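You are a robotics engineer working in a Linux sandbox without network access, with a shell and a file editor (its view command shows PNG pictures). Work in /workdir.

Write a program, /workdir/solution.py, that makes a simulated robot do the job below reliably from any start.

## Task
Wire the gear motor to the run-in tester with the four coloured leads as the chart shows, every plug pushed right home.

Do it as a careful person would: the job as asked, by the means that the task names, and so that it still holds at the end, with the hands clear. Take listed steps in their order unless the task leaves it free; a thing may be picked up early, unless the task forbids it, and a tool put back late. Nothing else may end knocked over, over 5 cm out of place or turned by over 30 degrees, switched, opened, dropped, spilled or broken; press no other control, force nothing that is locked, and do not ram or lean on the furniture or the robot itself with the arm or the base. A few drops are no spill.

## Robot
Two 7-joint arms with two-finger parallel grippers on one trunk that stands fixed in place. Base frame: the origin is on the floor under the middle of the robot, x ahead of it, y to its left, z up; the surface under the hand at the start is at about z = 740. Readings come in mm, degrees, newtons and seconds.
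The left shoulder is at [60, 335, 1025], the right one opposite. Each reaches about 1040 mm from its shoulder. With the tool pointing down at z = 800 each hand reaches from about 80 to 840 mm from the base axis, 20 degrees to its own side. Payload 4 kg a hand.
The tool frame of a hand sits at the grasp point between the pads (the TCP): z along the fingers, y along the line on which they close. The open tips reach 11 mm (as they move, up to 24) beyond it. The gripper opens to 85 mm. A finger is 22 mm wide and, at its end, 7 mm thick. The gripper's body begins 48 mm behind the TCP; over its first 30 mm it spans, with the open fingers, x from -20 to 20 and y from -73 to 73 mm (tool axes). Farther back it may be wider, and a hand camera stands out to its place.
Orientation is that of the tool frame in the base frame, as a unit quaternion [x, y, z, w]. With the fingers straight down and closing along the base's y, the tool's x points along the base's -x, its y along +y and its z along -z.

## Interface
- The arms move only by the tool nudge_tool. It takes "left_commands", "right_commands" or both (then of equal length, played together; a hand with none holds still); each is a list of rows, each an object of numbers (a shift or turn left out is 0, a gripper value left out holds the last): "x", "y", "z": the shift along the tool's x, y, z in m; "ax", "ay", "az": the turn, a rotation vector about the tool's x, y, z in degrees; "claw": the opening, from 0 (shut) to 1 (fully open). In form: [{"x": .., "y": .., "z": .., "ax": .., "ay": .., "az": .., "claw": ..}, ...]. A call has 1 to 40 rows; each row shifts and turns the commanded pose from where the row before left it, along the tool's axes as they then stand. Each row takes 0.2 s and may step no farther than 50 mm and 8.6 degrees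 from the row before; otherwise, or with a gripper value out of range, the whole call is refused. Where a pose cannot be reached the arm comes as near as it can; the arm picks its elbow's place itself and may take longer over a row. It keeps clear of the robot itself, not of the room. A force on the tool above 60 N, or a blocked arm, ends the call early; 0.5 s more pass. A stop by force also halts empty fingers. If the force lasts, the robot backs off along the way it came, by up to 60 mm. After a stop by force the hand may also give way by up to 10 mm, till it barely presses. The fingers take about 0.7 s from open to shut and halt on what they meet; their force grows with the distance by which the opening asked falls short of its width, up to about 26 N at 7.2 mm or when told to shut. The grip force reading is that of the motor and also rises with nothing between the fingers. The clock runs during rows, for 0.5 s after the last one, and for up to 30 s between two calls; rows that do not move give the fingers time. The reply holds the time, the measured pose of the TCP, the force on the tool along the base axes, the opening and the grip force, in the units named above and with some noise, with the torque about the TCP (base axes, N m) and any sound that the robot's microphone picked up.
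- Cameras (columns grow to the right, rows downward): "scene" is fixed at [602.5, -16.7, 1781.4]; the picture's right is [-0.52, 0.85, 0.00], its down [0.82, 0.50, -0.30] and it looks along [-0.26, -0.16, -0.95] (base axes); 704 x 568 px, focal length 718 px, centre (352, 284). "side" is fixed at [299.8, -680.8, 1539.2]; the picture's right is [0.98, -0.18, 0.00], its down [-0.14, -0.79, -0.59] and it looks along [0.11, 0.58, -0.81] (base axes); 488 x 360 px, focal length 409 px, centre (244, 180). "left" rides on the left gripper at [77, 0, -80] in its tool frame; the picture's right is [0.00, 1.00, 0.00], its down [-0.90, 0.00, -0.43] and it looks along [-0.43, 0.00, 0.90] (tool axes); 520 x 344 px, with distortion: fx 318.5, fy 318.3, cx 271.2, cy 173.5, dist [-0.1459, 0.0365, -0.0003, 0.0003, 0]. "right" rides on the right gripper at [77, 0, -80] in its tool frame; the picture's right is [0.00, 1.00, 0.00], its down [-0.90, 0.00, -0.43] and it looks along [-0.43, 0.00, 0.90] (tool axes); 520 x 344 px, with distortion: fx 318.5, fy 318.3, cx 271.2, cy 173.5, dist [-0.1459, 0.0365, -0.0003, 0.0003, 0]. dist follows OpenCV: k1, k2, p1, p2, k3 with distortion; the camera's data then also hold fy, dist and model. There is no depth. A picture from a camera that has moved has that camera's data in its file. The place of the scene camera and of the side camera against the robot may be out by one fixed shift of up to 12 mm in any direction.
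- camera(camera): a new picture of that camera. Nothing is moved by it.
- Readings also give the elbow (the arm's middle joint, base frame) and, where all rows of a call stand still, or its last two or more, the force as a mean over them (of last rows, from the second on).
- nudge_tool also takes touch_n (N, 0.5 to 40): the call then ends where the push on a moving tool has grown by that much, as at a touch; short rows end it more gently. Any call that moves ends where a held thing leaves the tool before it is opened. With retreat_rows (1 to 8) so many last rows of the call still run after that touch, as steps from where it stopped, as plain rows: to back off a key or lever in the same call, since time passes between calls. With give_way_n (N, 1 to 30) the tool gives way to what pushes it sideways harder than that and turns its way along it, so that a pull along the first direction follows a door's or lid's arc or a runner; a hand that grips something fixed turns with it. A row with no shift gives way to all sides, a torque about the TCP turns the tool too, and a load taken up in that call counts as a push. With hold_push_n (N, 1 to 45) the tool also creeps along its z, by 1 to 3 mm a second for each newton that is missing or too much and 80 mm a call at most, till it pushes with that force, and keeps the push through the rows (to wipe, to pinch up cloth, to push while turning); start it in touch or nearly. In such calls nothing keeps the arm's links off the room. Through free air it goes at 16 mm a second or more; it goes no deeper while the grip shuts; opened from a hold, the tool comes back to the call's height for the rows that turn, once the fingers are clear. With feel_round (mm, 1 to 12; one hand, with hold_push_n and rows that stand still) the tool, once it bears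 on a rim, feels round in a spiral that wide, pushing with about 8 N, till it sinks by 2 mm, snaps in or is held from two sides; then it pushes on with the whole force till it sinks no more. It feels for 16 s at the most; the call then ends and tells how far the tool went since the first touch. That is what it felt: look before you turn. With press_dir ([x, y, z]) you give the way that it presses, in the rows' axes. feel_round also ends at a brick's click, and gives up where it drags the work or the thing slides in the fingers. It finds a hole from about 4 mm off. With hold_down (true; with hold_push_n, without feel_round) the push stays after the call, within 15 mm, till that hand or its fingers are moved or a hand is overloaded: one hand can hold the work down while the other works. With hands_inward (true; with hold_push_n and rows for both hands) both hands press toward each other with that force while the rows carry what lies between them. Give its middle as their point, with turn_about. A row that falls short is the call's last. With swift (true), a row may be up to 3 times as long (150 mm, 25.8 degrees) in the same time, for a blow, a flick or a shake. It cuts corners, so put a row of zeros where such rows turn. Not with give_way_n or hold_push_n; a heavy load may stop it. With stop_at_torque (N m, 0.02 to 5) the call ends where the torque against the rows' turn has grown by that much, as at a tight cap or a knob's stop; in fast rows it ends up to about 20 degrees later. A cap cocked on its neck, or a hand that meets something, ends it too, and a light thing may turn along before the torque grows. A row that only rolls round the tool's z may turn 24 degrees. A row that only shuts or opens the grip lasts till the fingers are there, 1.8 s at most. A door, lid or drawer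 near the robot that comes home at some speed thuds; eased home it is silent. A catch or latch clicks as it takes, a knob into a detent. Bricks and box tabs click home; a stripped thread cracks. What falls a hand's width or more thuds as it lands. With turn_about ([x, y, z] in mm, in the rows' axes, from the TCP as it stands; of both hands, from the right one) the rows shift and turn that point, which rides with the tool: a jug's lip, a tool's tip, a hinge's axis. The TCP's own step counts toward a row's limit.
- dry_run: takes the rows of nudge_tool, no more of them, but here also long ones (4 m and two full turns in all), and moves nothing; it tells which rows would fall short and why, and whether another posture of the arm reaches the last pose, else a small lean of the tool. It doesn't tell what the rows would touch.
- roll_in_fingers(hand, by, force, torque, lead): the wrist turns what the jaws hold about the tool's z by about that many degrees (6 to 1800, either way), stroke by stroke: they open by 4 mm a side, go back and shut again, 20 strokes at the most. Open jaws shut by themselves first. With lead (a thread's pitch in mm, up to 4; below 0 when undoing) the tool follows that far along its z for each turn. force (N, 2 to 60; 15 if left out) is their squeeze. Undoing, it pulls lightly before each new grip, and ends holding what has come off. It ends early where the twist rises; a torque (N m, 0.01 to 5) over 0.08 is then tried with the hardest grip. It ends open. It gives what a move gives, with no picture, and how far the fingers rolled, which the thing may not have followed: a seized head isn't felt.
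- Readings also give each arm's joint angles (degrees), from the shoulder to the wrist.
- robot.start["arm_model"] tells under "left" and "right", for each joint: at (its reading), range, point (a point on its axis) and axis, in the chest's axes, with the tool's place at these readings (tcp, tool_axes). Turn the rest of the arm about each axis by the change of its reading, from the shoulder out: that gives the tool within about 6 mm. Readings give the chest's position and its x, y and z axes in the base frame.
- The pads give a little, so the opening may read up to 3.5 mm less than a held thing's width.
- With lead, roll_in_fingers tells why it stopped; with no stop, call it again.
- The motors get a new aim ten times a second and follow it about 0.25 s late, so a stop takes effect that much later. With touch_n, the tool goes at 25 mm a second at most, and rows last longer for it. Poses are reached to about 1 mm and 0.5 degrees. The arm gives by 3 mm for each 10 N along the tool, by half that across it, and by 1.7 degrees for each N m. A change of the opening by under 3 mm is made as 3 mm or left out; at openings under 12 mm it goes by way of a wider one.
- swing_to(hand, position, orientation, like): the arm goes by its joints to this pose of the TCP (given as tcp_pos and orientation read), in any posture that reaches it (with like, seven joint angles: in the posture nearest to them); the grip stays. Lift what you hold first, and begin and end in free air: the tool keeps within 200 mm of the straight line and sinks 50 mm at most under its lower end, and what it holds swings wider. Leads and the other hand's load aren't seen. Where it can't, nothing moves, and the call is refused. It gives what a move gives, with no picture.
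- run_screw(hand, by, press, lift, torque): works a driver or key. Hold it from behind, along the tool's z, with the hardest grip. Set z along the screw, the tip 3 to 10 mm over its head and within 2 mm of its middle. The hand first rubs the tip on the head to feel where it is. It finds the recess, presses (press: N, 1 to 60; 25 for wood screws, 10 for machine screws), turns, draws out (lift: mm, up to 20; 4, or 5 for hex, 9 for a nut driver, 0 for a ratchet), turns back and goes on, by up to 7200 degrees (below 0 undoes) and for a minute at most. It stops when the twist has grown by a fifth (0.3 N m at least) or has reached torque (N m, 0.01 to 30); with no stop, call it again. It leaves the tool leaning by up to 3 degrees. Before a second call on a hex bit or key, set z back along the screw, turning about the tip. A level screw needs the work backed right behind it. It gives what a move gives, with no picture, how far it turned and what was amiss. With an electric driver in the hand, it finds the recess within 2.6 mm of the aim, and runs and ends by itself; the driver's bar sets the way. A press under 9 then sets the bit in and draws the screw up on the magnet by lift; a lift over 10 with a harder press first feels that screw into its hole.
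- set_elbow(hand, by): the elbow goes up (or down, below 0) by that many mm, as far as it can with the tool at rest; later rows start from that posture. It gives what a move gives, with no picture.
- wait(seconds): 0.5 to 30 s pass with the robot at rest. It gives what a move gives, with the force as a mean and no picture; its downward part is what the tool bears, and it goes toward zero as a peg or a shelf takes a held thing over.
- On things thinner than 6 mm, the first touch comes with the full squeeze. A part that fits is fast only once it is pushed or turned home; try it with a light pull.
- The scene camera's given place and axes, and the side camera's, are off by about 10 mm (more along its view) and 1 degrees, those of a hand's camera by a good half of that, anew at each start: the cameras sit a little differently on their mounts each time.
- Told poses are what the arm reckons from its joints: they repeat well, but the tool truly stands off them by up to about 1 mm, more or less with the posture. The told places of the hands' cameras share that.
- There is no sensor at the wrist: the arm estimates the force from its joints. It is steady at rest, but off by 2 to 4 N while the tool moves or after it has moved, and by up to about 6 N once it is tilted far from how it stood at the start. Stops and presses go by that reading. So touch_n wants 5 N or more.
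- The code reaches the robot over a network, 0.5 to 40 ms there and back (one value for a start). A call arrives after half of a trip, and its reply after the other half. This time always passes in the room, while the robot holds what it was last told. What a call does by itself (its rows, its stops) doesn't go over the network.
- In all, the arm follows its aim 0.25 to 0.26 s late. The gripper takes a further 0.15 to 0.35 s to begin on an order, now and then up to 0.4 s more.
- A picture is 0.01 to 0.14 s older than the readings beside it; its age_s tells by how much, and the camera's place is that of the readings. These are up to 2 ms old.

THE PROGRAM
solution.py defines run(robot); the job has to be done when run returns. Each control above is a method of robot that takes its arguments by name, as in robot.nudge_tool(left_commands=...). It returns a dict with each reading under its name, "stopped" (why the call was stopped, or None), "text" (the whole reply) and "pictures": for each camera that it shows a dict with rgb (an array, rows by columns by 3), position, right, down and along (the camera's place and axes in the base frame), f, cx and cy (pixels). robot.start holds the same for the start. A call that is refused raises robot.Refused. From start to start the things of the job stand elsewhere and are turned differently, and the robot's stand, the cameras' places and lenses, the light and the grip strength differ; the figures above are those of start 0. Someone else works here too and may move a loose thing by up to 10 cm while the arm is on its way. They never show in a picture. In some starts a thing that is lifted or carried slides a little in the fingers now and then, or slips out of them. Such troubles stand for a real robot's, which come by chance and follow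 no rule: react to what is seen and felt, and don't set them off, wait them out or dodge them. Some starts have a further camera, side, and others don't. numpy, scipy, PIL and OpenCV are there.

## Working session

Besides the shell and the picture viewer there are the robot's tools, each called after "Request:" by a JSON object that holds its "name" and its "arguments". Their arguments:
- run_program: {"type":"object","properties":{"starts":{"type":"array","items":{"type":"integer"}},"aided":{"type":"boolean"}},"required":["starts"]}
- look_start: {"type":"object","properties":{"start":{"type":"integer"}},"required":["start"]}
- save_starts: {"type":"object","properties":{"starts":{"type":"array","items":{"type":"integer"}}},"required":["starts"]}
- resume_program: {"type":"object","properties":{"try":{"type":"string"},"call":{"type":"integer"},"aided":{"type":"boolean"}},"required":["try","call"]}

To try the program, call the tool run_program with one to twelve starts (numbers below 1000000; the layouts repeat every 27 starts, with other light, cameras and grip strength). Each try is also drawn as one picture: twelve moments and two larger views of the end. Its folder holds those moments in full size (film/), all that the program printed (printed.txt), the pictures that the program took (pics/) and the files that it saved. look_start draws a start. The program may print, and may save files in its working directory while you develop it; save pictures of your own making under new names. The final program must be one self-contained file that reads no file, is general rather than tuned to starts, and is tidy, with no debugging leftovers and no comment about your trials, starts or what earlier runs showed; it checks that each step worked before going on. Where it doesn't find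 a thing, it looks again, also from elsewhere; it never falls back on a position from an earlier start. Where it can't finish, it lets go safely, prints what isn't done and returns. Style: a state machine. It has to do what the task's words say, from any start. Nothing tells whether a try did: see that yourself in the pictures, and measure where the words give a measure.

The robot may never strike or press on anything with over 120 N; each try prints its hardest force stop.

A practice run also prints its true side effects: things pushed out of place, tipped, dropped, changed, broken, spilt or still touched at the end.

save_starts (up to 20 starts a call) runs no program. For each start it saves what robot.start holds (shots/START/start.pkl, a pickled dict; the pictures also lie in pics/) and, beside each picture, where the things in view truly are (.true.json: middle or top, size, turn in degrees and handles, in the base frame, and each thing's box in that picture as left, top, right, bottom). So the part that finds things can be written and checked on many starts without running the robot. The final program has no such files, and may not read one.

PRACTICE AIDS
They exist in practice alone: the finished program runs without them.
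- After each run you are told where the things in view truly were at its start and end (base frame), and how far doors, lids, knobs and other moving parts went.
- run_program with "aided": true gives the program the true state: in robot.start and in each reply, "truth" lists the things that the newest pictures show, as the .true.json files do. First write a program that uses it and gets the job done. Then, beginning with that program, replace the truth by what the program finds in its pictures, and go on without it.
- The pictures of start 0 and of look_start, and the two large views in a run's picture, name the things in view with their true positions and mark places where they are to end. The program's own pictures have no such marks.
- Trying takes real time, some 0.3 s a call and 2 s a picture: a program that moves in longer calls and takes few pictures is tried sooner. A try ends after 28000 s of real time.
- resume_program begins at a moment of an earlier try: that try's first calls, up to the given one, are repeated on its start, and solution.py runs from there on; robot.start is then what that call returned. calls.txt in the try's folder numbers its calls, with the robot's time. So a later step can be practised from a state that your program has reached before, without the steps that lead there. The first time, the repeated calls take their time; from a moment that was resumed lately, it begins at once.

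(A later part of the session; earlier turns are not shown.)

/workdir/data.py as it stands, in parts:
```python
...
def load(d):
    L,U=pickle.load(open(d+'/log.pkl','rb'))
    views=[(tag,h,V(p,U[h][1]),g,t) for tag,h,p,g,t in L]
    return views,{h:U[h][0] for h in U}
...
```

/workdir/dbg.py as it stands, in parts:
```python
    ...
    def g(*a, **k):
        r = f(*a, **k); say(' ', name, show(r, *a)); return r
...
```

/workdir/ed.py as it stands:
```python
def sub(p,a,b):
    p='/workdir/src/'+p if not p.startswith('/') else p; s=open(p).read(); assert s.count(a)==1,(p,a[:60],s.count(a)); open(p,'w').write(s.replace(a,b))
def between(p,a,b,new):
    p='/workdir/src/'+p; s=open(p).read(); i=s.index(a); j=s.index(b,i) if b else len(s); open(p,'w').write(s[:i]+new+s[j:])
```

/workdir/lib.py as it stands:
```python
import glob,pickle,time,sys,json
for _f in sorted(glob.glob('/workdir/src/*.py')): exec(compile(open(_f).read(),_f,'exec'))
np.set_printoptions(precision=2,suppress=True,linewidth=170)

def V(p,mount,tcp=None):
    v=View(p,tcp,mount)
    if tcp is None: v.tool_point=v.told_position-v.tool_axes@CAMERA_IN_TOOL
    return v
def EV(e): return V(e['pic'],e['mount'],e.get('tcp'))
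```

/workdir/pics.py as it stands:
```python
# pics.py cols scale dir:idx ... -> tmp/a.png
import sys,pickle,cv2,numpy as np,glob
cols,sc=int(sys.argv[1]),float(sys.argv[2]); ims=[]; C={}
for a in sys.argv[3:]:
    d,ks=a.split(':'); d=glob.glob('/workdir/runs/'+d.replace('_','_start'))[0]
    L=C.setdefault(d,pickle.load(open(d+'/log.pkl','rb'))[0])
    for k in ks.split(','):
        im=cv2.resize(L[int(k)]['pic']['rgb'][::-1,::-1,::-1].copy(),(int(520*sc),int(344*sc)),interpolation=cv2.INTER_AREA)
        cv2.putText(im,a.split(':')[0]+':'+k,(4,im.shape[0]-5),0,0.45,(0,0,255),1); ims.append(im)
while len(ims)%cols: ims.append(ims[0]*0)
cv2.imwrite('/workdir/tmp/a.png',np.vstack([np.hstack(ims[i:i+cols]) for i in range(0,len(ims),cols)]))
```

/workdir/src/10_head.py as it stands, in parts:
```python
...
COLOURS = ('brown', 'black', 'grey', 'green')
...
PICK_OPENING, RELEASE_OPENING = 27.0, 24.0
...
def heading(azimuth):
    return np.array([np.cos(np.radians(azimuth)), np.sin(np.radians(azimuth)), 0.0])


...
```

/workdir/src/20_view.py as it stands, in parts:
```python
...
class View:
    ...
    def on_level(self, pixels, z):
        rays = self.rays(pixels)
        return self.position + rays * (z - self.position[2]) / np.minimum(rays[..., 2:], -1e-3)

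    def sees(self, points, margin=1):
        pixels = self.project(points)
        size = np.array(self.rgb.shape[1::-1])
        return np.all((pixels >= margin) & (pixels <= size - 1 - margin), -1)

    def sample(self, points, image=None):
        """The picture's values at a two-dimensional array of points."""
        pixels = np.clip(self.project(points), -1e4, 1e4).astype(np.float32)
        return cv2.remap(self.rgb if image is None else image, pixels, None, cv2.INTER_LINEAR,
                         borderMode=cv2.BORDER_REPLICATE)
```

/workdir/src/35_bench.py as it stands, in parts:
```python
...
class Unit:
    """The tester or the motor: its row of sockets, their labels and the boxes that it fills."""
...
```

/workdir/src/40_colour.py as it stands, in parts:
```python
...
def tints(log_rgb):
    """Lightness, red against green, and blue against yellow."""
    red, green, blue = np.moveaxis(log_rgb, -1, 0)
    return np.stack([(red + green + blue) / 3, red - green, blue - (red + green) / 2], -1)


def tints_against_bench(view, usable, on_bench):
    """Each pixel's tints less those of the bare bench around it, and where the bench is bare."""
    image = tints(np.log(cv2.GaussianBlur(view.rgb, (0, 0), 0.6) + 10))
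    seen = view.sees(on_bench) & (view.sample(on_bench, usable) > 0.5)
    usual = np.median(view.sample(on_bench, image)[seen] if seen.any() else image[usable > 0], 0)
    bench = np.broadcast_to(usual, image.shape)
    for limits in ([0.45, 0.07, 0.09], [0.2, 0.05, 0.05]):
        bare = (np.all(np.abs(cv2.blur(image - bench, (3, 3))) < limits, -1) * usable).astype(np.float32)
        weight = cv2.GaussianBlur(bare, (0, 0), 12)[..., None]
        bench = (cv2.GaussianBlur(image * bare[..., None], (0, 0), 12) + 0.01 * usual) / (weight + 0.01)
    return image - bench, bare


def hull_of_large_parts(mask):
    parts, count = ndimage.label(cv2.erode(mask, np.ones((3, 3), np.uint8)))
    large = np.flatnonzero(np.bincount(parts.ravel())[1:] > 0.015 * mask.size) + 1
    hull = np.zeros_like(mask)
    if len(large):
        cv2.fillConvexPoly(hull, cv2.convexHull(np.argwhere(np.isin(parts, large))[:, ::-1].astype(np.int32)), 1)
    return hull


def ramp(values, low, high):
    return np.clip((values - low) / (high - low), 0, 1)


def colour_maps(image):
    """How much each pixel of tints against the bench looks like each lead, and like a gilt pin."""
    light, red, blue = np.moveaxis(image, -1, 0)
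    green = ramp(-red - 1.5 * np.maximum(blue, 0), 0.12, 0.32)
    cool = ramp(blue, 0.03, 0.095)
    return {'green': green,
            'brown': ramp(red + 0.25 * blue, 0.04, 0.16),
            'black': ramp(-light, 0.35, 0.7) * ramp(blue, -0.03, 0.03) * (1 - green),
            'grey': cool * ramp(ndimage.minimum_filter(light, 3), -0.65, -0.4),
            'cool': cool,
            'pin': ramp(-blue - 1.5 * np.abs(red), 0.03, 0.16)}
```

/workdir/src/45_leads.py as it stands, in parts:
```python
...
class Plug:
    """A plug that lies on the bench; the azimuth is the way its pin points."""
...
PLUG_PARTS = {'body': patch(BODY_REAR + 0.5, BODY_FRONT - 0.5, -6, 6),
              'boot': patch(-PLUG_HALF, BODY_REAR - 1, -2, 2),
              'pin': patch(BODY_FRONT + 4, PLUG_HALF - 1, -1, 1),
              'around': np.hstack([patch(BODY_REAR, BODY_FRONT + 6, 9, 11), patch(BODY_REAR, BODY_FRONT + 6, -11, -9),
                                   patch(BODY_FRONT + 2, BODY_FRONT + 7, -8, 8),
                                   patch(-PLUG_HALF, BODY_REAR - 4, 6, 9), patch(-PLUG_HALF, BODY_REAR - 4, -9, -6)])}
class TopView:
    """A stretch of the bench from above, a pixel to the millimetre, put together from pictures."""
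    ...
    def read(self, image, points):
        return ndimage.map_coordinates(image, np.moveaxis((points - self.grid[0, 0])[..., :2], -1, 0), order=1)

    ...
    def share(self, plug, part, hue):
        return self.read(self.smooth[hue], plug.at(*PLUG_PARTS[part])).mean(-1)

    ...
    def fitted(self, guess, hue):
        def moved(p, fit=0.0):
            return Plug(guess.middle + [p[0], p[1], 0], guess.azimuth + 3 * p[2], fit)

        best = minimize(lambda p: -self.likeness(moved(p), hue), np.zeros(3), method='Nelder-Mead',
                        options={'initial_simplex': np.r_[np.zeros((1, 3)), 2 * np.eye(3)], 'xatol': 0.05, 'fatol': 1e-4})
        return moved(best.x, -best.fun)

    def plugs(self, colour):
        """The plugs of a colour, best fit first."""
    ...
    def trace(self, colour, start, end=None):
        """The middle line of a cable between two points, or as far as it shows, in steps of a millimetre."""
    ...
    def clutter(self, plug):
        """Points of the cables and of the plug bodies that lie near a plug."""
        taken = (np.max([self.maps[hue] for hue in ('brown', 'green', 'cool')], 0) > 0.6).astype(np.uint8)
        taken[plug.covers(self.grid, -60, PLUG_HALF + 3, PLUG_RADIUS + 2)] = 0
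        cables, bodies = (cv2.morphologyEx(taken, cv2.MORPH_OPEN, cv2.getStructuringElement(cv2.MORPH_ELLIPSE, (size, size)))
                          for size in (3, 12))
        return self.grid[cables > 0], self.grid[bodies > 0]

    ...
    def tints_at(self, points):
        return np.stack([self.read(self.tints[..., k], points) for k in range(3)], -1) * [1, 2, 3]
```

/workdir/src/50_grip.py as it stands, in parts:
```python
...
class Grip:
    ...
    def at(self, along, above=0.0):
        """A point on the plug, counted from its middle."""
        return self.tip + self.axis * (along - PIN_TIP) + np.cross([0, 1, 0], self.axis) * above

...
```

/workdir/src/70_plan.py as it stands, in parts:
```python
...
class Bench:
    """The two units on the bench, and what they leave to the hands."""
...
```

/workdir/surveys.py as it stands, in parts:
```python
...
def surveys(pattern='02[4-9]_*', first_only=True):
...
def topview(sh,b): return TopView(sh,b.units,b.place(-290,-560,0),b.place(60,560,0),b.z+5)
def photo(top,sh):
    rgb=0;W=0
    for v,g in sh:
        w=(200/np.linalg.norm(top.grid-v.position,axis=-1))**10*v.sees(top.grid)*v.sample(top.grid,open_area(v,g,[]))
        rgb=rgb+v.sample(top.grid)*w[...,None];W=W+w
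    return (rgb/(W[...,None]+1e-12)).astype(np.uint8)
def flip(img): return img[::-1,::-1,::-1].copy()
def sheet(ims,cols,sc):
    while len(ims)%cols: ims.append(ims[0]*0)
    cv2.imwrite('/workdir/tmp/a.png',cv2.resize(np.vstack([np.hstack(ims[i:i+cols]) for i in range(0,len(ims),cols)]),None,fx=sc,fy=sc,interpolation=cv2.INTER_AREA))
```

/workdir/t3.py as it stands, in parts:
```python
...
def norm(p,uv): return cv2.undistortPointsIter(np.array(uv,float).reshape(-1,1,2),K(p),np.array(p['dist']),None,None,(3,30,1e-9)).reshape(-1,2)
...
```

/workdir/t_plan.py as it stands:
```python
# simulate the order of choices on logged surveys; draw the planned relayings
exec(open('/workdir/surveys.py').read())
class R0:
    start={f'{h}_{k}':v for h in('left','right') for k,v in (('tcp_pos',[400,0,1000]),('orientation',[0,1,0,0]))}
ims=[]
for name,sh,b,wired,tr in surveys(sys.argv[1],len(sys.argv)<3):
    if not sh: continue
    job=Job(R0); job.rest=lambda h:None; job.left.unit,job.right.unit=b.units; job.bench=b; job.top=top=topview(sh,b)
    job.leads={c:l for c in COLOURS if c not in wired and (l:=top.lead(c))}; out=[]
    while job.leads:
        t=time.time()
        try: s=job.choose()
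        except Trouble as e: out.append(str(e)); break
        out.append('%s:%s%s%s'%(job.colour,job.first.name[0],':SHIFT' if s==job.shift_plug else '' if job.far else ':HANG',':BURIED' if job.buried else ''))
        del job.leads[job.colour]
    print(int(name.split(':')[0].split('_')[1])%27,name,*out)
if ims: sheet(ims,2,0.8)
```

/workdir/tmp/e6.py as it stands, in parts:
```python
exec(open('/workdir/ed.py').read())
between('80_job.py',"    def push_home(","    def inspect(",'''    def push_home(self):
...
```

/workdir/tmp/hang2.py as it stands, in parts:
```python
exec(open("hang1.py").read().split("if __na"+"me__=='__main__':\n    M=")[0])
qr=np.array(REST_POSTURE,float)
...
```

Request:
{"name": "run_program", "arguments": {"starts": [146,147,148,149,150,151,152,153,154,155,156,158]}}

```text
start 146: the program ran to its end; ended at 393 s after 327 calls; force stops 0; side effects: none; picture: runs/035_start146/film.png
truly, at the start (base frame, mm): brown test lead middle [492.0, -104.0, 743.0]; brown test plug middle [461.0, 168.0, 747.0], turned 82.0 degrees; brown test plug middle [527.0, -375.0, 747.0], turned 102.0 degrees; black test lead middle [423.0, -59.0, 743.0]; black test plug middle [376.0, 210.0, 747.0], turned 72.0 degrees; black test plug middle [469.0, -328.0, 747.0], turned 109.0 degrees; grey test lead middle [531.0, 75.0, 743.0]; grey test plug middle [551.0, 347.0, 747.0], turned 83.0 degrees; grey test plug middle [513.0, -198.0, 747.0], turned 86.0 degrees; green test lead middle [410.0, -39.0, 744.0]; green test plug middle [413.0, 231.0, 747.0], turned -175.0 degrees; green test plug middle [398.0, -310.0, 747.0], turned -5.0 degrees
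truly, at the end (base frame, mm): brown test lead middle [655.0, 37.0, 932.0]; brown test plug middle [579.0, 182.0, 822.0], turned 0.0 degrees; brown test plug middle [591.0, -118.0, 880.0], turned -180.0 degrees; black test lead middle [639.0, -19.0, 940.0]; black test plug middle [579.0, 144.0, 822.0], turned 0.0 degrees; black test plug middle [591.0, -194.0, 880.0], turned -180.0 degrees; grey test lead middle [666.0, -22.0, 917.0]; grey test plug middle [579.0, 106.0, 822.0], turned 0.0 degrees; grey test plug middle [591.0, -156.0, 880.0], turned -180.0 degrees; green test lead middle [657.0, -75.0, 928.0]; green test plug middle [579.0, 68.0, 822.0], turned 0.0 degrees; green test plug middle [591.0, -232.0, 880.0], turned -180.0 degrees
All four leads are wired as the chart shows.
 | wired 4 t 393.2

start 147: the program ran to its end; ended at 393 s after 325 calls; force stops 0; side effects: none; picture: runs/035_start147/film.png
truly, at the start (base frame, mm): brown test lead middle [369.0, -154.0, 743.0]; brown test plug middle [365.0, 119.0, 747.0], turned 76.0 degrees; brown test plug middle [372.0, -427.0, 747.0], turned 96.0 degrees; black test lead middle [292.0, -53.0, 743.0]; black test plug middle [289.0, 220.0, 747.0], turned 76.0 degrees; black test plug middle [295.0, -326.0, 747.0], turned 96.0 degrees; grey test lead middle [397.0, -12.0, 743.0]; grey test plug middle [401.0, 261.0, 747.0], turned 83.0 degrees; grey test plug middle [393.0, -285.0, 747.0], turned 80.0 degrees; green test lead middle [329.0, -156.0, 743.0]; green test plug middle [321.0, 117.0, 747.0], turned 86.0 degrees; green test plug middle [329.0, -429.0, 747.0], turned 89.0 degrees
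truly, at the end (base frame, mm): brown test lead middle [547.0, -61.0, 944.0]; brown test plug middle [479.0, 82.0, 822.0], turned -1.0 degrees; brown test plug middle [491.0, -218.0, 880.0], turned -180.0 degrees; black test lead middle [552.0, -126.0, 922.0]; black test plug middle [479.0, 44.0, 822.0], turned -1.0 degrees; black test plug middle [491.0, -294.0, 880.0], turned 170.0 degrees; grey test lead middle [568.0, -122.0, 911.0]; grey test plug middle [479.0, 6.0, 822.0], turned -1.0 degrees; grey test plug middle [491.0, -256.0, 880.0], turned -180.0 degrees; green test lead middle [550.0, -165.0, 927.0]; green test plug middle [479.0, -32.0, 822.0], turned 0.0 degrees; green test plug middle [491.0, -332.0, 880.0], turned 165.0 degrees
All four leads are wired as the chart shows.
 | wired 4 t 393.0

start 148: the program ran to its end; ended at 434 s after 341 calls; force stops 0; side effects: none; picture: runs/035_start148/film.png
truly, at the start (base frame, mm): brown test lead middle [360.0, -34.0, 743.0]; brown test plug middle [341.0, 238.0, 747.0], turned 79.0 degrees; brown test plug middle [372.0, -305.0, 747.0], turned 66.0 degrees; black test lead middle [280.0, -148.0, 743.0]; black test plug middle [291.0, 125.0, 747.0], turned 73.0 degrees; black test plug middle [269.0, -421.0, 747.0], turned 93.0 degrees; grey test lead middle [422.0, -115.0, 743.0]; grey test plug middle [449.0, 157.0, 747.0], turned 79.0 degrees; grey test plug middle [397.0, -387.0, 747.0], turned 79.0 degrees; green test lead middle [398.0, -28.0, 744.0]; green test plug middle [448.0, 237.0, 747.0], turned 16.0 degrees; green test plug middle [322.0, -285.0, 747.0], turned -109.0 degrees; wiring chart middle [713.0, -138.0, 873.0], turned -94.0 degrees; ear defenders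 middle [805.0, -575.0, 781.0], turned -110.0 degrees
truly, at the end (base frame, mm): brown test lead middle [557.0, -63.0, 925.0]; brown test plug middle [479.0, 82.0, 822.0], turned 0.0 degrees; brown test plug middle [491.0, -218.0, 880.0], turned -180.0 degrees; black test lead middle [550.0, -127.0, 926.0]; black test plug middle [479.0, 44.0, 822.0], turned 0.0 degrees; black test plug middle [491.0, -294.0, 880.0], turned 170.0 degrees; grey test lead middle [559.0, -104.0, 929.0]; grey test plug middle [479.0, 6.0, 822.0], turned 90.0 degrees; grey test plug middle [492.0, -256.0, 880.0], turned 180.0 degrees; green test lead middle [547.0, -164.0, 932.0]; green test plug middle [479.0, -32.0, 822.0], turned 0.0 degrees; green test plug middle [491.0, -332.0, 880.0], turned 166.0 degrees
All four leads are wired as the chart shows.
draw_out:grey | wired 4 t 434.2

start 149: the program ran to its end; ended at 403 s after 340 calls; force stops 0; side effects: none; picture: runs/035_start149/film.png
truly, at the start (base frame, mm): brown test lead middle [333.0, 14.0, 743.0]; brown test plug middle [359.0, 286.0, 747.0], turned 70.0 degrees; brown test plug middle [306.0, -257.0, 747.0], turned 89.0 degrees; black test lead middle [233.0, -76.0, 743.0]; black test plug middle [231.0, 197.0, 747.0], turned 76.0 degrees; black test plug middle [236.0, -349.0, 747.0], turned 96.0 degrees; grey test lead middle [350.0, -102.0, 743.0]; grey test plug middle [380.0, 169.0, 747.0], turned 77.0 degrees; grey test plug middle [320.0, -374.0, 747.0], turned 75.0 degrees; green test lead middle [287.0, -114.0, 743.0]; green test plug middle [286.0, 159.0, 747.0], turned 76.0 degrees; green test plug middle [287.0, -387.0, 747.0], turned 95.0 degrees; wiring chart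 middle [745.0, -62.0, 873.0], turned -89.0 degrees; ear defenders middle [755.0, -525.0, 781.0], turned -110.0 degrees
truly, at the end (base frame, mm): brown test lead middle [509.0, -16.0, 893.0]; brown test plug middle [429.0, 132.0, 822.0], turned 5.0 degrees; brown test plug middle [441.0, -168.0, 880.0], turned 180.0 degrees; black test lead middle [505.0, -71.0, 895.0]; black test plug middle [429.0, 94.0, 822.0], turned -1.0 degrees; black test plug middle [441.0, -244.0, 880.0], turned 159.0 degrees; grey test lead middle [514.0, -62.0, 904.0]; grey test plug middle [429.0, 56.0, 822.0], turned 90.0 degrees; grey test plug middle [441.0, -206.0, 880.0], turned 170.0 degrees; green test lead middle [455.0, -105.0, 928.0]; green test plug middle [429.0, 18.0, 822.0], turned -1.0 degrees; green test plug middle [441.0, -282.0, 880.0], turned 151.0 degrees; ear defenders middle [755.0, -525.0, 781.0], turned -110.0 degrees
All four leads are wired as the chart shows.
draw_out:grey | wired 4 t 403.4

start 150: the program ran to its end; ended at 421 s after 343 calls; force stops 0; side effects: none; picture: runs/035_start150/film.png
truly, at the start (base frame, mm): brown test lead middle [375.0, -88.0, 743.0]; brown test plug middle [373.0, 183.0, 747.0], turned 30.0 degrees; brown test plug middle [375.0, -360.0, 747.0], turned 117.0 degrees; black test lead middle [358.0, -172.0, 743.0]; black test plug middle [345.0, 101.0, 747.0], turned 80.0 degrees; black test plug middle [372.0, -445.0, 747.0], turned 100.0 degrees; grey test lead middle [372.0, 17.0, 745.0]; grey test plug middle [346.0, 289.0, 747.0], turned 103.0 degrees; grey test plug middle [419.0, -251.0, 747.0], turned -39.0 degrees; green test lead middle [308.0, 1.0, 743.0]; green test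 plug middle [294.0, 273.0, 747.0], turned 78.0 degrees; green test plug middle [322.0, -272.0, 747.0], turned 98.0 degrees; wiring chart middle [769.0, -14.0, 873.0], turned -103.0 degrees
truly, at the end (base frame, mm): brown test lead middle [548.0, -10.0, 943.0]; brown test plug middle [479.0, 132.0, 822.0], turned -1.0 degrees; brown test plug middle [491.0, -168.0, 880.0], turned -180.0 degrees; black test lead middle [544.0, -69.0, 934.0]; black test plug middle [479.0, 94.0, 822.0], turned 0.0 degrees; black test plug middle [491.0, -244.0, 880.0], turned -180.0 degrees; grey test lead middle [564.0, -72.0, 923.0]; grey test plug middle [479.0, 56.0, 822.0], turned 0.0 degrees; grey test plug middle [491.0, -206.0, 880.0], turned -180.0 degrees; green test lead middle [557.0, -126.0, 930.0]; green test plug middle [479.0, 18.0, 822.0], turned 0.0 degrees; green test plug middle [492.0, -282.0, 880.0], turned 169.0 degrees
All four leads are wired as the chart shows.
take_again:brown | wired 4 t 420.9

start 151: the program ran to its end; ended at 389 s after 318 calls; force stops 0; side effects: none; picture: runs/035_start151/film.png
truly, at the start (base frame, mm): brown test lead middle [331.0, -198.0, 744.0]; brown test plug middle [295.0, 38.0, 747.0], turned -40.0 degrees; brown test plug middle [312.0, -465.0, 747.0], turned 53.0 degrees; black test lead middle [284.0, -106.0, 743.0]; black test plug middle [320.0, 164.0, 747.0], turned 124.0 degrees; black test plug middle [236.0, -374.0, 747.0], turned 50.0 degrees; grey test lead middle [304.0, -73.0, 743.0]; grey test plug middle [276.0, 197.0, 747.0], turned 54.0 degrees; grey test plug middle [334.0, -342.0, 747.0], turned 69.0 degrees; green test lead middle [265.0, -167.0, 744.0]; green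 test plug middle [258.0, 104.0, 747.0], turned 32.0 degrees; green test plug middle [274.0, -439.0, 747.0], turned 138.0 degrees; wiring chart middle [674.0, -236.0, 873.0], turned -77.0 degrees; ear defenders middle [755.0, -625.0, 781.0], turned -110.0 degrees
truly, at the end (base frame, mm): brown test lead middle [506.0, -119.0, 924.0]; brown test plug middle [429.0, 32.0, 822.0], turned -1.0 degrees; brown test plug middle [441.0, -268.0, 880.0], turned 155.0 degrees; black test lead middle [491.0, -164.0, 936.0]; black test plug middle [429.0, -6.0, 822.0], turned 0.0 degrees; black test plug middle [441.0, -344.0, 881.0], turned -136.0 degrees; grey test lead middle [502.0, -163.0, 946.0]; grey test plug middle [429.0, -44.0, 822.0], turned 0.0 degrees; grey test plug middle [441.0, -306.0, 880.0], turned -140.0 degrees; green test lead middle [501.0, -219.0, 936.0]; green test plug middle [429.0, -82.0, 822.0], turned 0.0 degrees; green test plug middle [441.0, -382.0, 880.0], turned -145.0 degrees; wiring chart middle [674.0, -236.0, 873.0], turned -77.0 degrees
All four leads are wired as the chart shows.
 | wired 4 t 389.0

start 152: the program ran to its end; ended at 384 s after 322 calls; force stops 0; side effects: none; picture: runs/035_start152/film.png
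truly, at the start (base frame, mm): brown test lead middle [343.0, 16.0, 743.0]; brown test plug middle [346.0, 289.0, 747.0], turned 77.0 degrees; brown test plug middle [339.0, -257.0, 747.0], turned 94.0 degrees; black test lead middle [268.0, -1.0, 743.0]; black test plug middle [269.0, 272.0, 747.0], turned 75.0 degrees; black test plug middle [268.0, -274.0, 747.0], turned 95.0 degrees; grey test lead middle [392.0, -60.0, 743.0]; grey test plug middle [381.0, 212.0, 747.0], turned 86.0 degrees; grey test plug middle [403.0, -333.0, 747.0], turned 83.0 degrees; green test lead middle [318.0, -114.0, 743.0]; green test plug middle [333.0, 158.0, 747.0], turned 69.0 degrees; green test plug middle [303.0, -387.0, 747.0], turned 92.0 degrees; wiring chart middle [763.0, -153.0, 873.0], turned -105.0 degrees
truly, at the end (base frame, mm): brown test lead middle [553.0, -12.0, 935.0]; brown test plug middle [479.0, 132.0, 822.0], turned 0.0 degrees; brown test plug middle [491.0, -168.0, 880.0], turned -180.0 degrees; black test lead middle [553.0, -69.0, 919.0]; black test plug middle [479.0, 94.0, 822.0], turned 0.0 degrees; black test plug middle [491.0, -244.0, 880.0], turned -180.0 degrees; grey test lead middle [559.0, -75.0, 919.0]; grey test plug middle [479.0, 56.0, 822.0], turned 0.0 degrees; grey test plug middle [491.0, -206.0, 880.0], turned -180.0 degrees; green test lead middle [507.0, -120.0, 891.0]; green test plug middle [479.0, 18.0, 822.0], turned 0.0 degrees; green test plug middle [491.0, -282.0, 880.0], turned 170.0 degrees
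All four leads are wired as the chart shows.
 | wired 4 t 384.2

start 153: the program ran to its end; ended at 375 s after 326 calls; force stops 0; side effects: none; picture: runs/035_start153/film.png
truly, at the start (base frame, mm): brown test lead middle [269.0, 77.0, 744.0]; brown test plug middle [233.0, 347.0, 747.0], turned 85.0 degrees; brown test plug middle [309.0, -193.0, 747.0], turned -52.0 degrees; black test lead middle [233.0, -84.0, 743.0]; black test plug middle [242.0, 189.0, 747.0], turned 86.0 degrees; black test plug middle [224.0, -357.0, 747.0], turned 93.0 degrees; grey test lead middle [348.0, -46.0, 743.0]; grey test plug middle [353.0, 227.0, 747.0], turned 81.0 degrees; grey test plug middle [344.0, -319.0, 747.0], turned 81.0 degrees; green test lead middle [303.0, 39.0, 743.0]; green test plug middle [348.0, 307.0, 747.0], turned 38.0 degrees; green test plug middle [262.0, -227.0, 747.0], turned 115.0 degrees; wiring chart middle [628.0, -2.0, 873.0], turned -89.0 degrees; ear defenders middle [755.0, -475.0, 781.0], turned -110.0 degrees; marker pen middle [755.0, 395.0, 749.0], turned -65.0 degrees
truly, at the end (base frame, mm): brown test lead middle [510.0, 39.0, 910.0]; brown test plug middle [429.0, 182.0, 822.0], turned 15.0 degrees; brown test plug middle [441.0, -118.0, 880.0], turned -180.0 degrees; black test lead middle [502.0, -17.0, 923.0]; black test plug middle [429.0, 144.0, 822.0], turned 5.0 degrees; black test plug middle [441.0, -194.0, 880.0], turned 170.0 degrees; grey test lead middle [511.0, -25.0, 922.0]; grey test plug middle [429.0, 106.0, 822.0], turned 0.0 degrees; grey test plug middle [441.0, -156.0, 880.0], turned -179.0 degrees; green test lead middle [461.0, -64.0, 890.0]; green test plug middle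 [429.0, 68.0, 822.0], turned 0.0 degrees; green test plug middle [441.0, -232.0, 880.0], turned 160.0 degrees; ear defenders middle [755.0, -475.0, 781.0], turned -110.0 degrees
All four leads are wired as the chart shows.
 | wired 4 t 375.3

start 154: the program ran to its end; ended at 451 s after 365 calls; force stops 0; side effects: none; picture: runs/035_start154/film.png
truly, at the start (base frame, mm): brown test lead middle [442.0, 58.0, 743.0]; brown test plug middle [438.0, 330.0, 747.0], turned 84.0 degrees; brown test plug middle [444.0, -214.0, 747.0], turned 111.0 degrees; black test lead middle [388.0, 6.0, 743.0]; black test plug middle [383.0, 279.0, 747.0], turned 77.0 degrees; black test plug middle [393.0, -267.0, 747.0], turned 96.0 degrees; grey test lead middle [515.0, -31.0, 743.0]; grey test plug middle [519.0, 242.0, 747.0], turned 83.0 degrees; grey test plug middle [512.0, -304.0, 747.0], turned 80.0 degrees; green test lead middle [446.0, -51.0, 743.0]; green test plug middle [421.0, 219.0, 747.0], turned 77.0 degrees; green test plug middle [470.0, -321.0, 747.0], turned 107.0 degrees
truly, at the end (base frame, mm): brown test lead middle [653.0, 37.0, 936.0]; brown test plug middle [579.0, 182.0, 822.0], turned 0.0 degrees; brown test plug middle [591.0, -118.0, 880.0], turned 180.0 degrees; black test lead middle [638.0, -17.0, 941.0]; black test plug middle [579.0, 144.0, 822.0], turned 0.0 degrees; black test plug middle [591.0, -194.0, 880.0], turned -179.0 degrees; grey test lead middle [663.0, -20.0, 929.0]; grey test plug middle [579.0, 106.0, 822.0], turned -1.0 degrees; grey test plug middle [591.0, -156.0, 880.0], turned -180.0 degrees; green test lead middle [617.0, -65.0, 896.0]; green test plug middle [579.0, 68.0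, 822.0], turned 0.0 degrees; green test plug middle [591.0, -232.0, 880.0], turned 180.0 degrees
All four leads are wired as the chart shows.
take_again:green take_again:green | wired 4 t 450.6

start 155: the program ran to its end; ended at 404 s after 329 calls; force stops 0; side effects: none; picture: runs/035_start155/film.png
truly, at the start (base frame, mm): brown test lead middle [436.0, -23.0, 743.0]; brown test plug middle [473.0, 246.0, 747.0], turned 55.0 degrees; brown test plug middle [396.0, -292.0, 747.0], turned 88.0 degrees; black test lead middle [321.0, -100.0, 743.0]; black test plug middle [326.0, 173.0, 747.0], turned 75.0 degrees; black test plug middle [316.0, -373.0, 747.0], turned 94.0 degrees; grey test lead middle [462.0, -107.0, 743.0]; grey test plug middle [441.0, 161.0, 747.0], turned -80.0 degrees; grey test plug middle [445.0, -374.0, 747.0], turned 56.0 degrees; green test lead middle [444.0, -243.0, 743.0]; green test plug middle [483.0, 25.0, 747.0], turned -36.0 degrees; green test plug middle [420.0, -514.0, 747.0], turned 104.0 degrees; wiring chart middle [779.0, -109.0, 873.0], turned -86.0 degrees
truly, at the end (base frame, mm): brown test lead middle [604.0, -62.0, 932.0]; brown test plug middle [529.0, 82.0, 822.0], turned -1.0 degrees; brown test plug middle [541.0, -218.0, 880.0], turned -180.0 degrees; black test lead middle [598.0, -120.0, 922.0]; black test plug middle [529.0, 44.0, 822.0], turned 0.0 degrees; black test plug middle [541.0, -294.0, 880.0], turned 180.0 degrees; grey test lead middle [612.0, -120.0, 931.0]; grey test plug middle [529.0, 6.0, 822.0], turned 1.0 degrees; grey test plug middle [541.0, -256.0, 880.0], turned -179.0 degrees; green test lead middle [605.0, -164.0, 918.0]; green test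 plug middle [529.0, -32.0, 822.0], turned 89.0 degrees; green test plug middle [541.0, -332.0, 880.0], turned 180.0 degrees
All four leads are wired as the chart shows.
draw_out:green | wired 4 t 404.0

start 156: the program ran to its end; ended at 794 s after 673 calls; force stops 0; side effects: none; picture: runs/035_start156/film.png
truly, at the start (base frame, mm): brown test lead middle [472.0, -27.0, 743.0]; brown test plug middle [468.0, 246.0, 747.0], turned 76.0 degrees; brown test plug middle [476.0, -300.0, 747.0], turned 96.0 degrees; black test lead middle [364.0, -25.0, 743.0]; black test plug middle [366.0, 248.0, 747.0], turned 75.0 degrees; black test plug middle [362.0, -298.0, 747.0], turned 95.0 degrees; grey test lead middle [522.0, -52.0, 743.0]; grey test plug middle [534.0, 221.0, 747.0], turned 81.0 degrees; grey test plug middle [510.0, -325.0, 747.0], turned 79.0 degrees; green test lead middle [428.0, 23.0, 743.0]; green test plug middle [423.0, 296.0, 747.0], turned 77.0 degrees; green test plug middle [433.0, -250.0, 747.0], turned 96.0 degrees
truly, at the end (base frame, mm): brown test lead middle [648.0, 40.0, 945.0]; brown test plug middle [579.0, 182.0, 822.0], turned 0.0 degrees; brown test plug middle [591.0, -118.0, 880.0], turned 179.0 degrees; black test lead middle [637.0, -17.0, 942.0]; black test plug middle [579.0, 144.0, 822.0], turned 0.0 degrees; black test plug middle [591.0, -194.0, 880.0], turned -180.0 degrees; grey test lead middle [532.0, -225.0, 757.0]; grey test plug middle [516.0, -25.0, 747.0], turned -175.0 degrees; grey test plug middle [452.0, -245.0, 750.0], turned 132.0 degrees; green test lead middle [620.0, -62.0, 900.0]; green test plug middle [579.0, 68.0, 822.0], turned 0.0 degrees; green test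 plug middle [591.0, -232.0, 880.0], turned -180.0 degrees
Trouble: the grey plug is not where it lay
Trouble: the grey plug is not where it lay
Trouble: the grey plug is not where it lay
Trouble: the grey plug is not where it lay
Trouble: the grey plug is not where it lay
Trouble: the grey plug is not where it lay
Trouble: the grey plug is not where it lay
Trouble: the grey plug is not where it lay
Trouble: the grey plug is not where it lay
Trouble: a move fell short (out of reach)
Not done: these leads were not seen to be home at both ends: grey.
draw_out:grey [351s] [376s] draw_out:grey [427s] [483s] [518s] [554s] [590s] pull_free:grey draw_out:grey [676s] draw_out:grey [726s] [780s] | wired 3 t 794.4

start 158: the program ran to its end; ended at 379 s after 322 calls; force stops 0; side effects: none; picture: runs/035_start158/film.png
truly, at the start (base frame, mm): brown test lead middle [323.0, 17.0, 743.0]; brown test plug middle [348.0, 289.0, 747.0], turned 74.0 degrees; brown test plug middle [299.0, -255.0, 747.0], turned 90.0 degrees; black test lead middle [268.0, 0.0, 743.0]; black test plug middle [276.0, 273.0, 747.0], turned 74.0 degrees; black test plug middle [259.0, -273.0, 747.0], turned 93.0 degrees; grey test lead middle [417.0, -130.0, 743.0]; grey test plug middle [421.0, 143.0, 747.0], turned 83.0 degrees; grey test plug middle [413.0, -403.0, 747.0], turned 80.0 degrees; green test lead middle [358.0, -146.0, 743.0]; green test plug middle [363.0, 126.0, 747.0], turned 75.0 degrees; green test plug middle [374.0, -418.0, 747.0], turned 99.0 degrees; wiring chart middle [760.0, 14.0, 873.0], turned -93.0 degrees
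truly, at the end (base frame, mm): brown test lead middle [562.0, -24.0, 909.0]; brown test plug middle [479.0, 132.0, 822.0], turned 0.0 degrees; brown test plug middle [491.0, -168.0, 880.0], turned -180.0 degrees; black test lead middle [555.0, -64.0, 916.0]; black test plug middle [479.0, 94.0, 822.0], turned 0.0 degrees; black test plug middle [491.0, -244.0, 880.0], turned 179.0 degrees; grey test lead middle [554.0, -60.0, 914.0]; grey test plug middle [479.0, 56.0, 822.0], turned 0.0 degrees; grey test plug middle [491.0, -206.0, 880.0], turned -179.0 degrees; green test lead middle [510.0, -118.0, 890.0]; green test plug middle [479.0, 18.0, 822.0], turned 0.0 degrees; green test plug middle [491.0, -282.0, 880.0], turned 170.0 degrees
All four leads are wired as the chart shows.
 | wired 4 t 379.0
```

```bash
cd /workdir && cat > st.sh <<'EOF'
#!/bin/bash
# st.sh run [tail]: states, pictures and troubles in short
grep "STATE\|TROUBLE\|SLIP\|choose\|passed its limit\|HEARD [^s]\| pic " runs/${1/_/_start}/trace.txt | sed 's/np.float64//g; s/np.False_/F/; s/np.True_/T/; s/array//g; s/  */ /g; s/q \[[^]]*\]//' | awk '/^STATE/{printf " %s:%s", $2,$3; n=0; next} /^ pic/{if(n++==0) printf "(p%s)", $2; next} {print "\n   " substr($0,1,150)}' | grep -v '^$' | tail -${2:-40}
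EOF
chmod +x st.sh; ./st.sh 035_156 30
```

```text
   TROUBLE the grey plug is not where it lay
 34:regroup 35:draw_out 36:take_second(p63)
   TROUBLE the grey plug is not where it lay
 37:regroup 38:survey(p67) 39:g
    choose ('take_first', 'grey', 'left', ([489. , 32.9, 744.8]), None, F, {'grey': 2})
 40:take_first(p71)
   TROUBLE the grey plug is not where it lay
 41:regroup 42:survey(p75) 43:g
    choose ('take_first', 'grey', 'left', ([488.9, 33. , 744.8]), None, F, {'grey': 2})
 44:take_first(p79)
   TROUBLE the grey plug is not where it lay
 45:regroup 46:survey(p83) 47:g
    choose ('take_first', 'grey', 'left', ([488.8, 34.1, 744.8]), None, F, {'grey': 2})
 48:take_first(p87)
   TROUBLE the grey plug is not where it lay
 49:regroup 50:survey(p91) 51:g
    choose ('take_first', 'grey', 'left', ([488.9, 34.1, 744.8]), None, F, {'grey': 2})
 52:take_first(p95)
   TROUBLE the grey plug is not where it lay
 53:regroup 54:survey(p99) 55:g
    choose ('take_first', 'grey', 'right', ([ 383.1, -205.1, 744.8]), None, F, {'grey': 2})
 56:take_first(p103) 57:pull_free 58:draw_out 59:take_second(p105)
   TROUBLE the grey plug is not where it lay
 60:regroup 61:draw_out 62:take_second(p108)
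   TROUBLE the grey plug is not where it lay
 63:regroup 64:survey(p111) 65:g
    choose ('take_first', 'grey', 'left', ([516.8, -26.5, 744.8]), None, F, {'grey': 2})
 66:take_first(p115)
   TROUBLE a move fell short (out of reach)
 67:finish 68:report
```

```bash
cd /workdir && python pics.py 4 0.62 035_156:60,61,62,63,71,72,73,74
```

```text
(no output)
```

View /workdir/tmp/a.png

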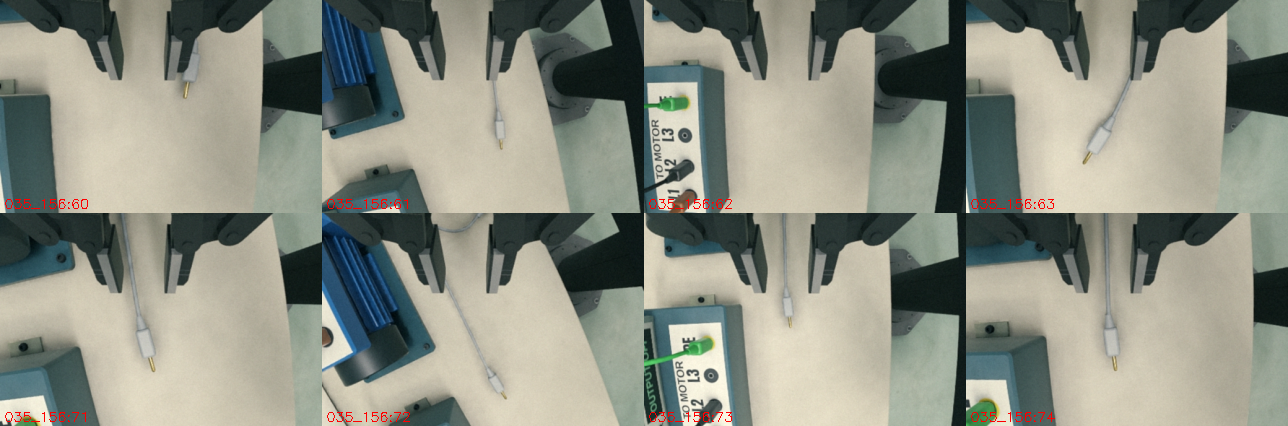

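```bash
cd /workdir && cat > tmp/t99.py <<'EOF'
exec(open('/workdir/surveys.py').read())
L,S=pickle.load(open('/workdir/runs/035_start156/log.pkl','rb'))
b=Bench(*[Unit(*h['unit'],None) for h in S[-1]['hands']]); ims=[]
for k in 61,63,71,74:
    e=L[k]; v=EV(e); c=v.on_level(np.array([271.,150.]),b.z+7)
    top=TopView([(v,e['opening'])],b.units,c-110,c+110,b.z+7)
    pin=np.unravel_index(cv2.blur(top.maps['pin']*top.bench,(5,5)).argmax(),top.bench.shape); p=top.grid[pin]
    G=[top.fitted(Plug(p-heading(a)*20,a),'cool') for a in range(0,360,30)]; g=max(G,key=lambda g:g.fit)
    print(k,g.middle,round(g.azimuth),round(g.fit,2),'body',np.percentile(top.tints_at(g.at(*PLUG_PARTS['body']))/[1,2,3],[15,50,85],axis=0).T.round(3).tolist(),'rgb',v.sample(g.at(*PLUG_PARTS['body'])[None]).mean((0,1)),v.sample(g.at(*PLUG_PARTS['around'])[None]).mean((0,1)),[round(float(top.share(g,part,'cool')),2) for part in ('body','boot','around')],round(float(top.share(g,'pin','pin')),2))
    ims+= [flip(photo(top,[(v,e['opening'])]))[:220,:220],flip(np.clip(np.dstack([top.tints[...,2]*1500+60]*3),0,255).astype(np.uint8))[:220,:220]]
sheet(ims,4,1.2)
EOF
python tmp/t99.py
```

```text
61 [414.     1.44 746.79] 80 0.49 body [[-0.127, 0.026, 0.059], [-0.034, -0.022, -0.015], [0.041, 0.05, 0.063]] rgb [177.96 178.49 171.14] [179.67 174.01 156.91] [0.32, 0.73, 0.0] 0.7
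63 [467.69  70.23 746.79] 59 0.47 body [[-0.109, 0.025, 0.047], [-0.035, -0.02, -0.012], [0.029, 0.043, 0.063]] rgb [186.94 188.36 182.33] [190.64 184.48 167.06] [0.23, 0.79, 0.01] 0.8
71 [488.26  34.06 746.79] 95 0.46 body [[-0.112, 0.041, 0.06], [-0.032, -0.018, -0.01], [0.028, 0.043, 0.061]] rgb [185.87 186.89 181.06] [186.58 180.46 163.07] [0.22, 0.77, 0.01] 0.79
74 [488.41  34.12 746.79] 95 0.46 body [[-0.109, 0.043, 0.063], [-0.03, -0.019, -0.011], [0.027, 0.042, 0.061]] rgb [179.58 180.39 174.42] [178.53 172.73 156.1 ] [0.21, 0.8, 0.01] 0.79
```

View /workdir/tmp/a.png

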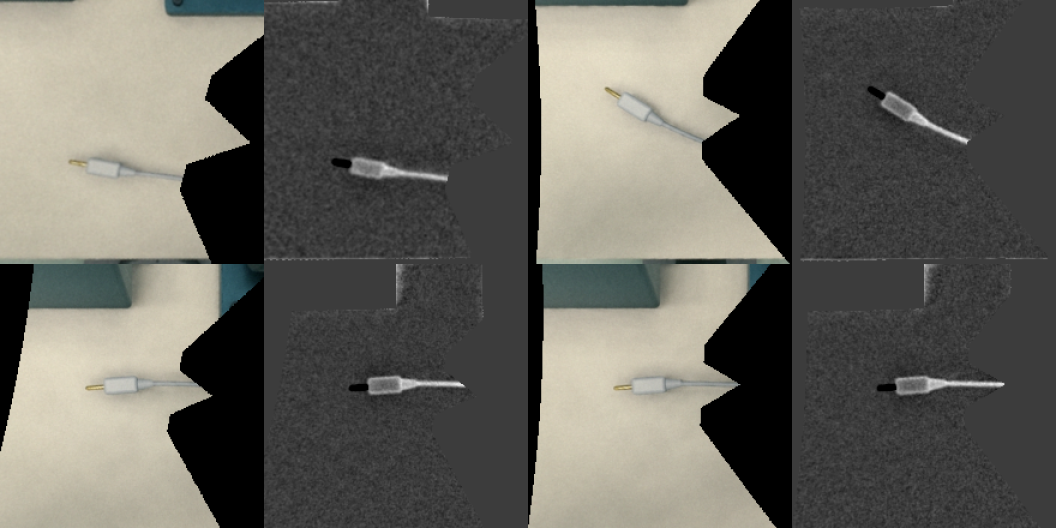

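```bash
cd /workdir && cat > tmp/t100.py <<'EOF'
# fits of all true plugs in close looks and surveys; usage: t100.py tag
exec(open('/workdir/surveys.py').read())
from multiprocessing import Pool
cv2.setNumThreads(1)
def one(d):
    out=[]
    try: L,S=pickle.load(open(d+'/log.pkl','rb'))
    except FileNotFoundError: return out
    if isinstance(S,dict) or not S[-1]['hands'][1]['unit']: return out
    b=Bench(*[Unit(*h['unit'],None) for h in S[-1]['hands']]); nm=d.split('/')[-1].replace('start','')
    for k,e in enumerate(L):
        if e['state'] in('take_first','take_second') and e['opening']==PICK_OPENING:
            s=[s for s in S if s['time']<e['time']][-1]
            if s['colour'] not in('grey','black') and k%3: continue
            v=EV(e); c=v.on_level(np.array([271.,125.]),b.z+7)
            top=TopView([(v,e['opening'])],b.units,c-130,c+130,b.z+7); P=top.plugs(s['colour'])
            T=[t['centre'] for t in e['truth'] or [] if t['name']==s['colour']+' test plug']
            p=min(P,key=lambda p:np.linalg.norm(p.middle-c),default=None)
            out.append(('C',nm,k,s['colour'],p and p.fit,p and T and min(np.linalg.norm(np.array(t[:2])-p.middle[:2]) for t in T), p and len(top.clutter(p)[0]),p and float(np.median(top.read(top.tints[...,2],p.at(*PLUG_PARTS['body']))))))
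    for name,sh,b,w,tr in surveys(d.split('/')[-1],True):
        top=topview(sh[:4],b)
        for c in COLOURS:
            P=top.plugs(c); out.append(('S',nm,len(P),c,min([p.fit for p in P[:2]],default=None),None,int((top.maps['cool']>0.6).sum()),None))
    return out
if __name__=='__main__':
    D=sorted(sum((glob.glob('/workdir/runs/'+p) for p in '026_* 027_* 028_* 030_* 035_*'.split()),[]))
    with Pool(4) as P: R=sum(P.map(one,D,1),[])
    pickle.dump(R,open('/workdir/tmp/fits_%s.pkl'%sys.argv[1],'wb'))
    for kind in 'CS':
        for c in COLOURS:
            A=[r for r in R if r[0]==kind and r[3]==c]; F=[r[4] for r in A if r[4]]; E=[r[5] for r in A if r[5]]
            print(kind,c,len(A),'missed',[(r[1],r[2]) for r in A if not r[4] or (kind=='S' and r[2]!=2)][:14],'fit',np.percentile(F,[0,5,50]).round(2),'err',E and np.percentile(E,[50,95,100]).round(1),'clutter',int(np.mean([r[6] for r in A if r[6] is not None])),'blue',kind=='C' and np.percentile([r[7] for r in A if r[7]],[0,5,50]).round(3))
EOF
nproc; free -g | head -2; time python tmp/t100.py old
```

```text
2
               total        used        free      shared  buff/cache   available
Mem:               3           0           3           0           0           3
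C brown 30 missed [] fit [0.8  0.89 0.91] err [1.  1.4 1.8] clutter 1547 blue [-0.39 -0.35 -0.24]
C black 76 missed [('028_109', 71), ('028_109', 72), ('028_109', 73), ('028_109', 74), ('028_109', 75), ('028_109', 76), ('028_109', 77), ('028_109', 78), ('028_109', 79), ('028_109', 118), ('028_109', 119), ('028_109', 120)] fit [0.79 0.82 0.9 ] err [1.  2.3 2.5] clutter 1183 blue [0.12 0.12 0.17]
C grey 104 missed [('035_156', 57), ('035_156', 58), ('035_156', 59), ('035_156', 60), ('035_156', 61), ('035_156', 62), ('035_156', 63), ('035_156', 64), ('035_156', 65), ('035_156', 66), ('035_156', 71), ('035_156', 72), ('035_156', 74), ('035_156', 79)] fit [0.66 0.69 0.91] err [1.  1.9 6.2] clutter 564 blue [0.07 0.07 0.12]
C green 31 missed [] fit [0.9  0.91 0.92] err [0.8 1.4 1.5] clutter 755 blue [-0.1  -0.1  -0.07]
S brown 48 missed [] fit [0.72 0.8  0.86] err [] clutter 4201 blue False
S black 48 missed [] fit [0.69 0.72 0.85] err [] clutter 4201 blue False
S grey 48 missed [] fit [0.69 0.77 0.84] err [] clutter 4201 blue False
S green 48 missed [('026_100', 3)] fit [0.81 0.83 0.89] err [] clutter 4201 blue False
real	0m59.068s
user	1m47.863s
sys	0m6.593s
```

```bash
cd /workdir && sed -i 's/Pool(4)/Pool(2)/' tmp/t100.py && cat > tmp/e7.py <<'EOF'
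exec(open('/workdir/ed.py').read())
between('40_colour.py',"def tints_against_bench(","def hull_of",'''def tints_against_bench(view, usable, on_bench):
    """Each pixel's tints less those of the bare bench around it, and where the bench is bare."""
    def follow(guess, limits):
        bare = (np.all(np.abs(cv2.blur(image - guess, (3, 3))) < limits, -1) * usable).astype(np.float32)[..., None]
        weight = cv2.GaussianBlur(bare, (0, 0), 12)[..., None]
        return (cv2.GaussianBlur(image * bare, (0, 0), 12) + 0.01 * guess) / (weight + 0.01), bare[..., 0]

    image = tints(np.log(cv2.GaussianBlur(view.rgb, (0, 0), 0.6) + 10))
    seen = view.sees(on_bench) & (view.sample(on_bench, usable) > 0.5)
    rough, _ = follow(np.median(view.sample(on_bench, image)[seen] if seen.any() else image[usable > 0], 0), [0.45, 0.07, 0.09])
    broad = cv2.resize(ndimage.median_filter(rough[4::8, 4::8], (13, 13, 1)), image.shape[1::-1])
    bench, bare = follow(broad, [0.25, 0.05, 0.035])
    return image - bench, bare


''')
sub('40_colour.py',"cool = ramp(blue, 0.03, 0.095)","cool = ramp(blue, 0.025, 0.075)")
EOF
python tmp/e7.py; time python tmp/t100.py new
```

```text
C brown 30 missed [] fit [0.8  0.89 0.91] err [1.  1.4 1.8] clutter 1530 blue [-0.38 -0.34 -0.24]
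C black 76 missed [('028_109', 71), ('028_109', 72), ('028_109', 73), ('028_109', 74), ('028_109', 75), ('028_109', 76), ('028_109', 77), ('028_109', 78), ('028_109', 79), ('028_109', 118), ('028_109', 119), ('028_109', 120)] fit [0.7  0.73 0.88] err [1.1 2.2 2.7] clutter 1212 blue [0.12 0.12 0.18]
C grey 104 missed [('035_156', 57), ('035_156', 59), ('035_156', 60), ('035_156', 62)] fit [0.69 0.77 0.87] err [1.  1.8 5.8] clutter 491 blue [0.07 0.07 0.12]
C green 31 missed [] fit [0.9  0.91 0.92] err [0.8 1.4 1.5] clutter 744 blue [-0.1  -0.1  -0.07]
S brown 48 missed [] fit [0.73 0.8  0.86] err [] clutter 5456 blue False
S black 48 missed [] fit [0.72 0.74 0.87] err [] clutter 5456 blue False
S grey 48 missed [] fit [0.65 0.75 0.84] err [] clutter 5456 blue False
S green 48 missed [('026_100', 3)] fit [0.81 0.83 0.89] err [] clutter 5456 blue False
real	1m3.185s
user	1m57.971s
sys	0m5.011s
```

```bash
cd /workdir && cat > tmp/t101.py <<'EOF'
exec(open('/workdir/surveys.py').read())
R=pickle.load(open('/workdir/tmp/fits_new.pkl','rb'))
W=sorted({(r[6],r[1]) for r in R if r[0]=='S'})[-2:]; print(W); ims=[]
for nm in [w[1] for w in W]+['026_100']:
    for name,sh,b,w,tr in surveys(nm.replace('_','_start'),True):
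        top=topview(sh[:4],b)
        ims+=[flip(photo(top,sh[:4])),flip((np.dstack([top.maps['brown'],top.maps['green'],top.maps['cool']])*255).astype(np.uint8))]
        if nm=='026_100': print([(p.middle,p.azimuth,p.fit) for p in top.plugs('green')])
sheet(ims,2,0.55)
EOF
python tmp/t101.py; python t_plan.py '030_*' 2>&1 | tail -12 | cut -c1-220
```

```text
[(7297, '035_158'), (7581, '028_116')]
[(array([ 469.81, -320.38,  745.2 ]), np.float64(273.7619859798747), np.float64(0.9170806336047777)), (array([422.27, 218.7 , 745.2 ]), np.float64(91.72376742690817), np.float64(0.898447408726674)), (array([447.13, -42.61, 745.2 ]), np.float64(113.49473865760147), np.float64(0.5078012284023997))]
0 030_108:3 brown:r grey:r green:l black:l
1 030_109:3 green:l:HANG brown:l grey:r:HANG black:l
5 030_113:3 brown:r black:r:HANG:BURIED grey:r:HANG green:l:HANG
7 030_115:3 brown:l black:r grey:l green:l
9 030_117:3 black:l green:r brown:l grey:r:SHIFT
11 030_119:3 grey:l green:r brown:l black:l
12 030_120:3 grey:l black:l green:l brown:l
16 030_124:3 brown:r green:r black:r grey:l
17 030_125:3 black:l grey:r brown:l green:l
18 030_126:3 brown:l black:l grey:r green:l
19 030_127:3 grey:l black:r brown:l green:l
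21 030_129:3 black:r brown:l green:l grey:r:HANG
```

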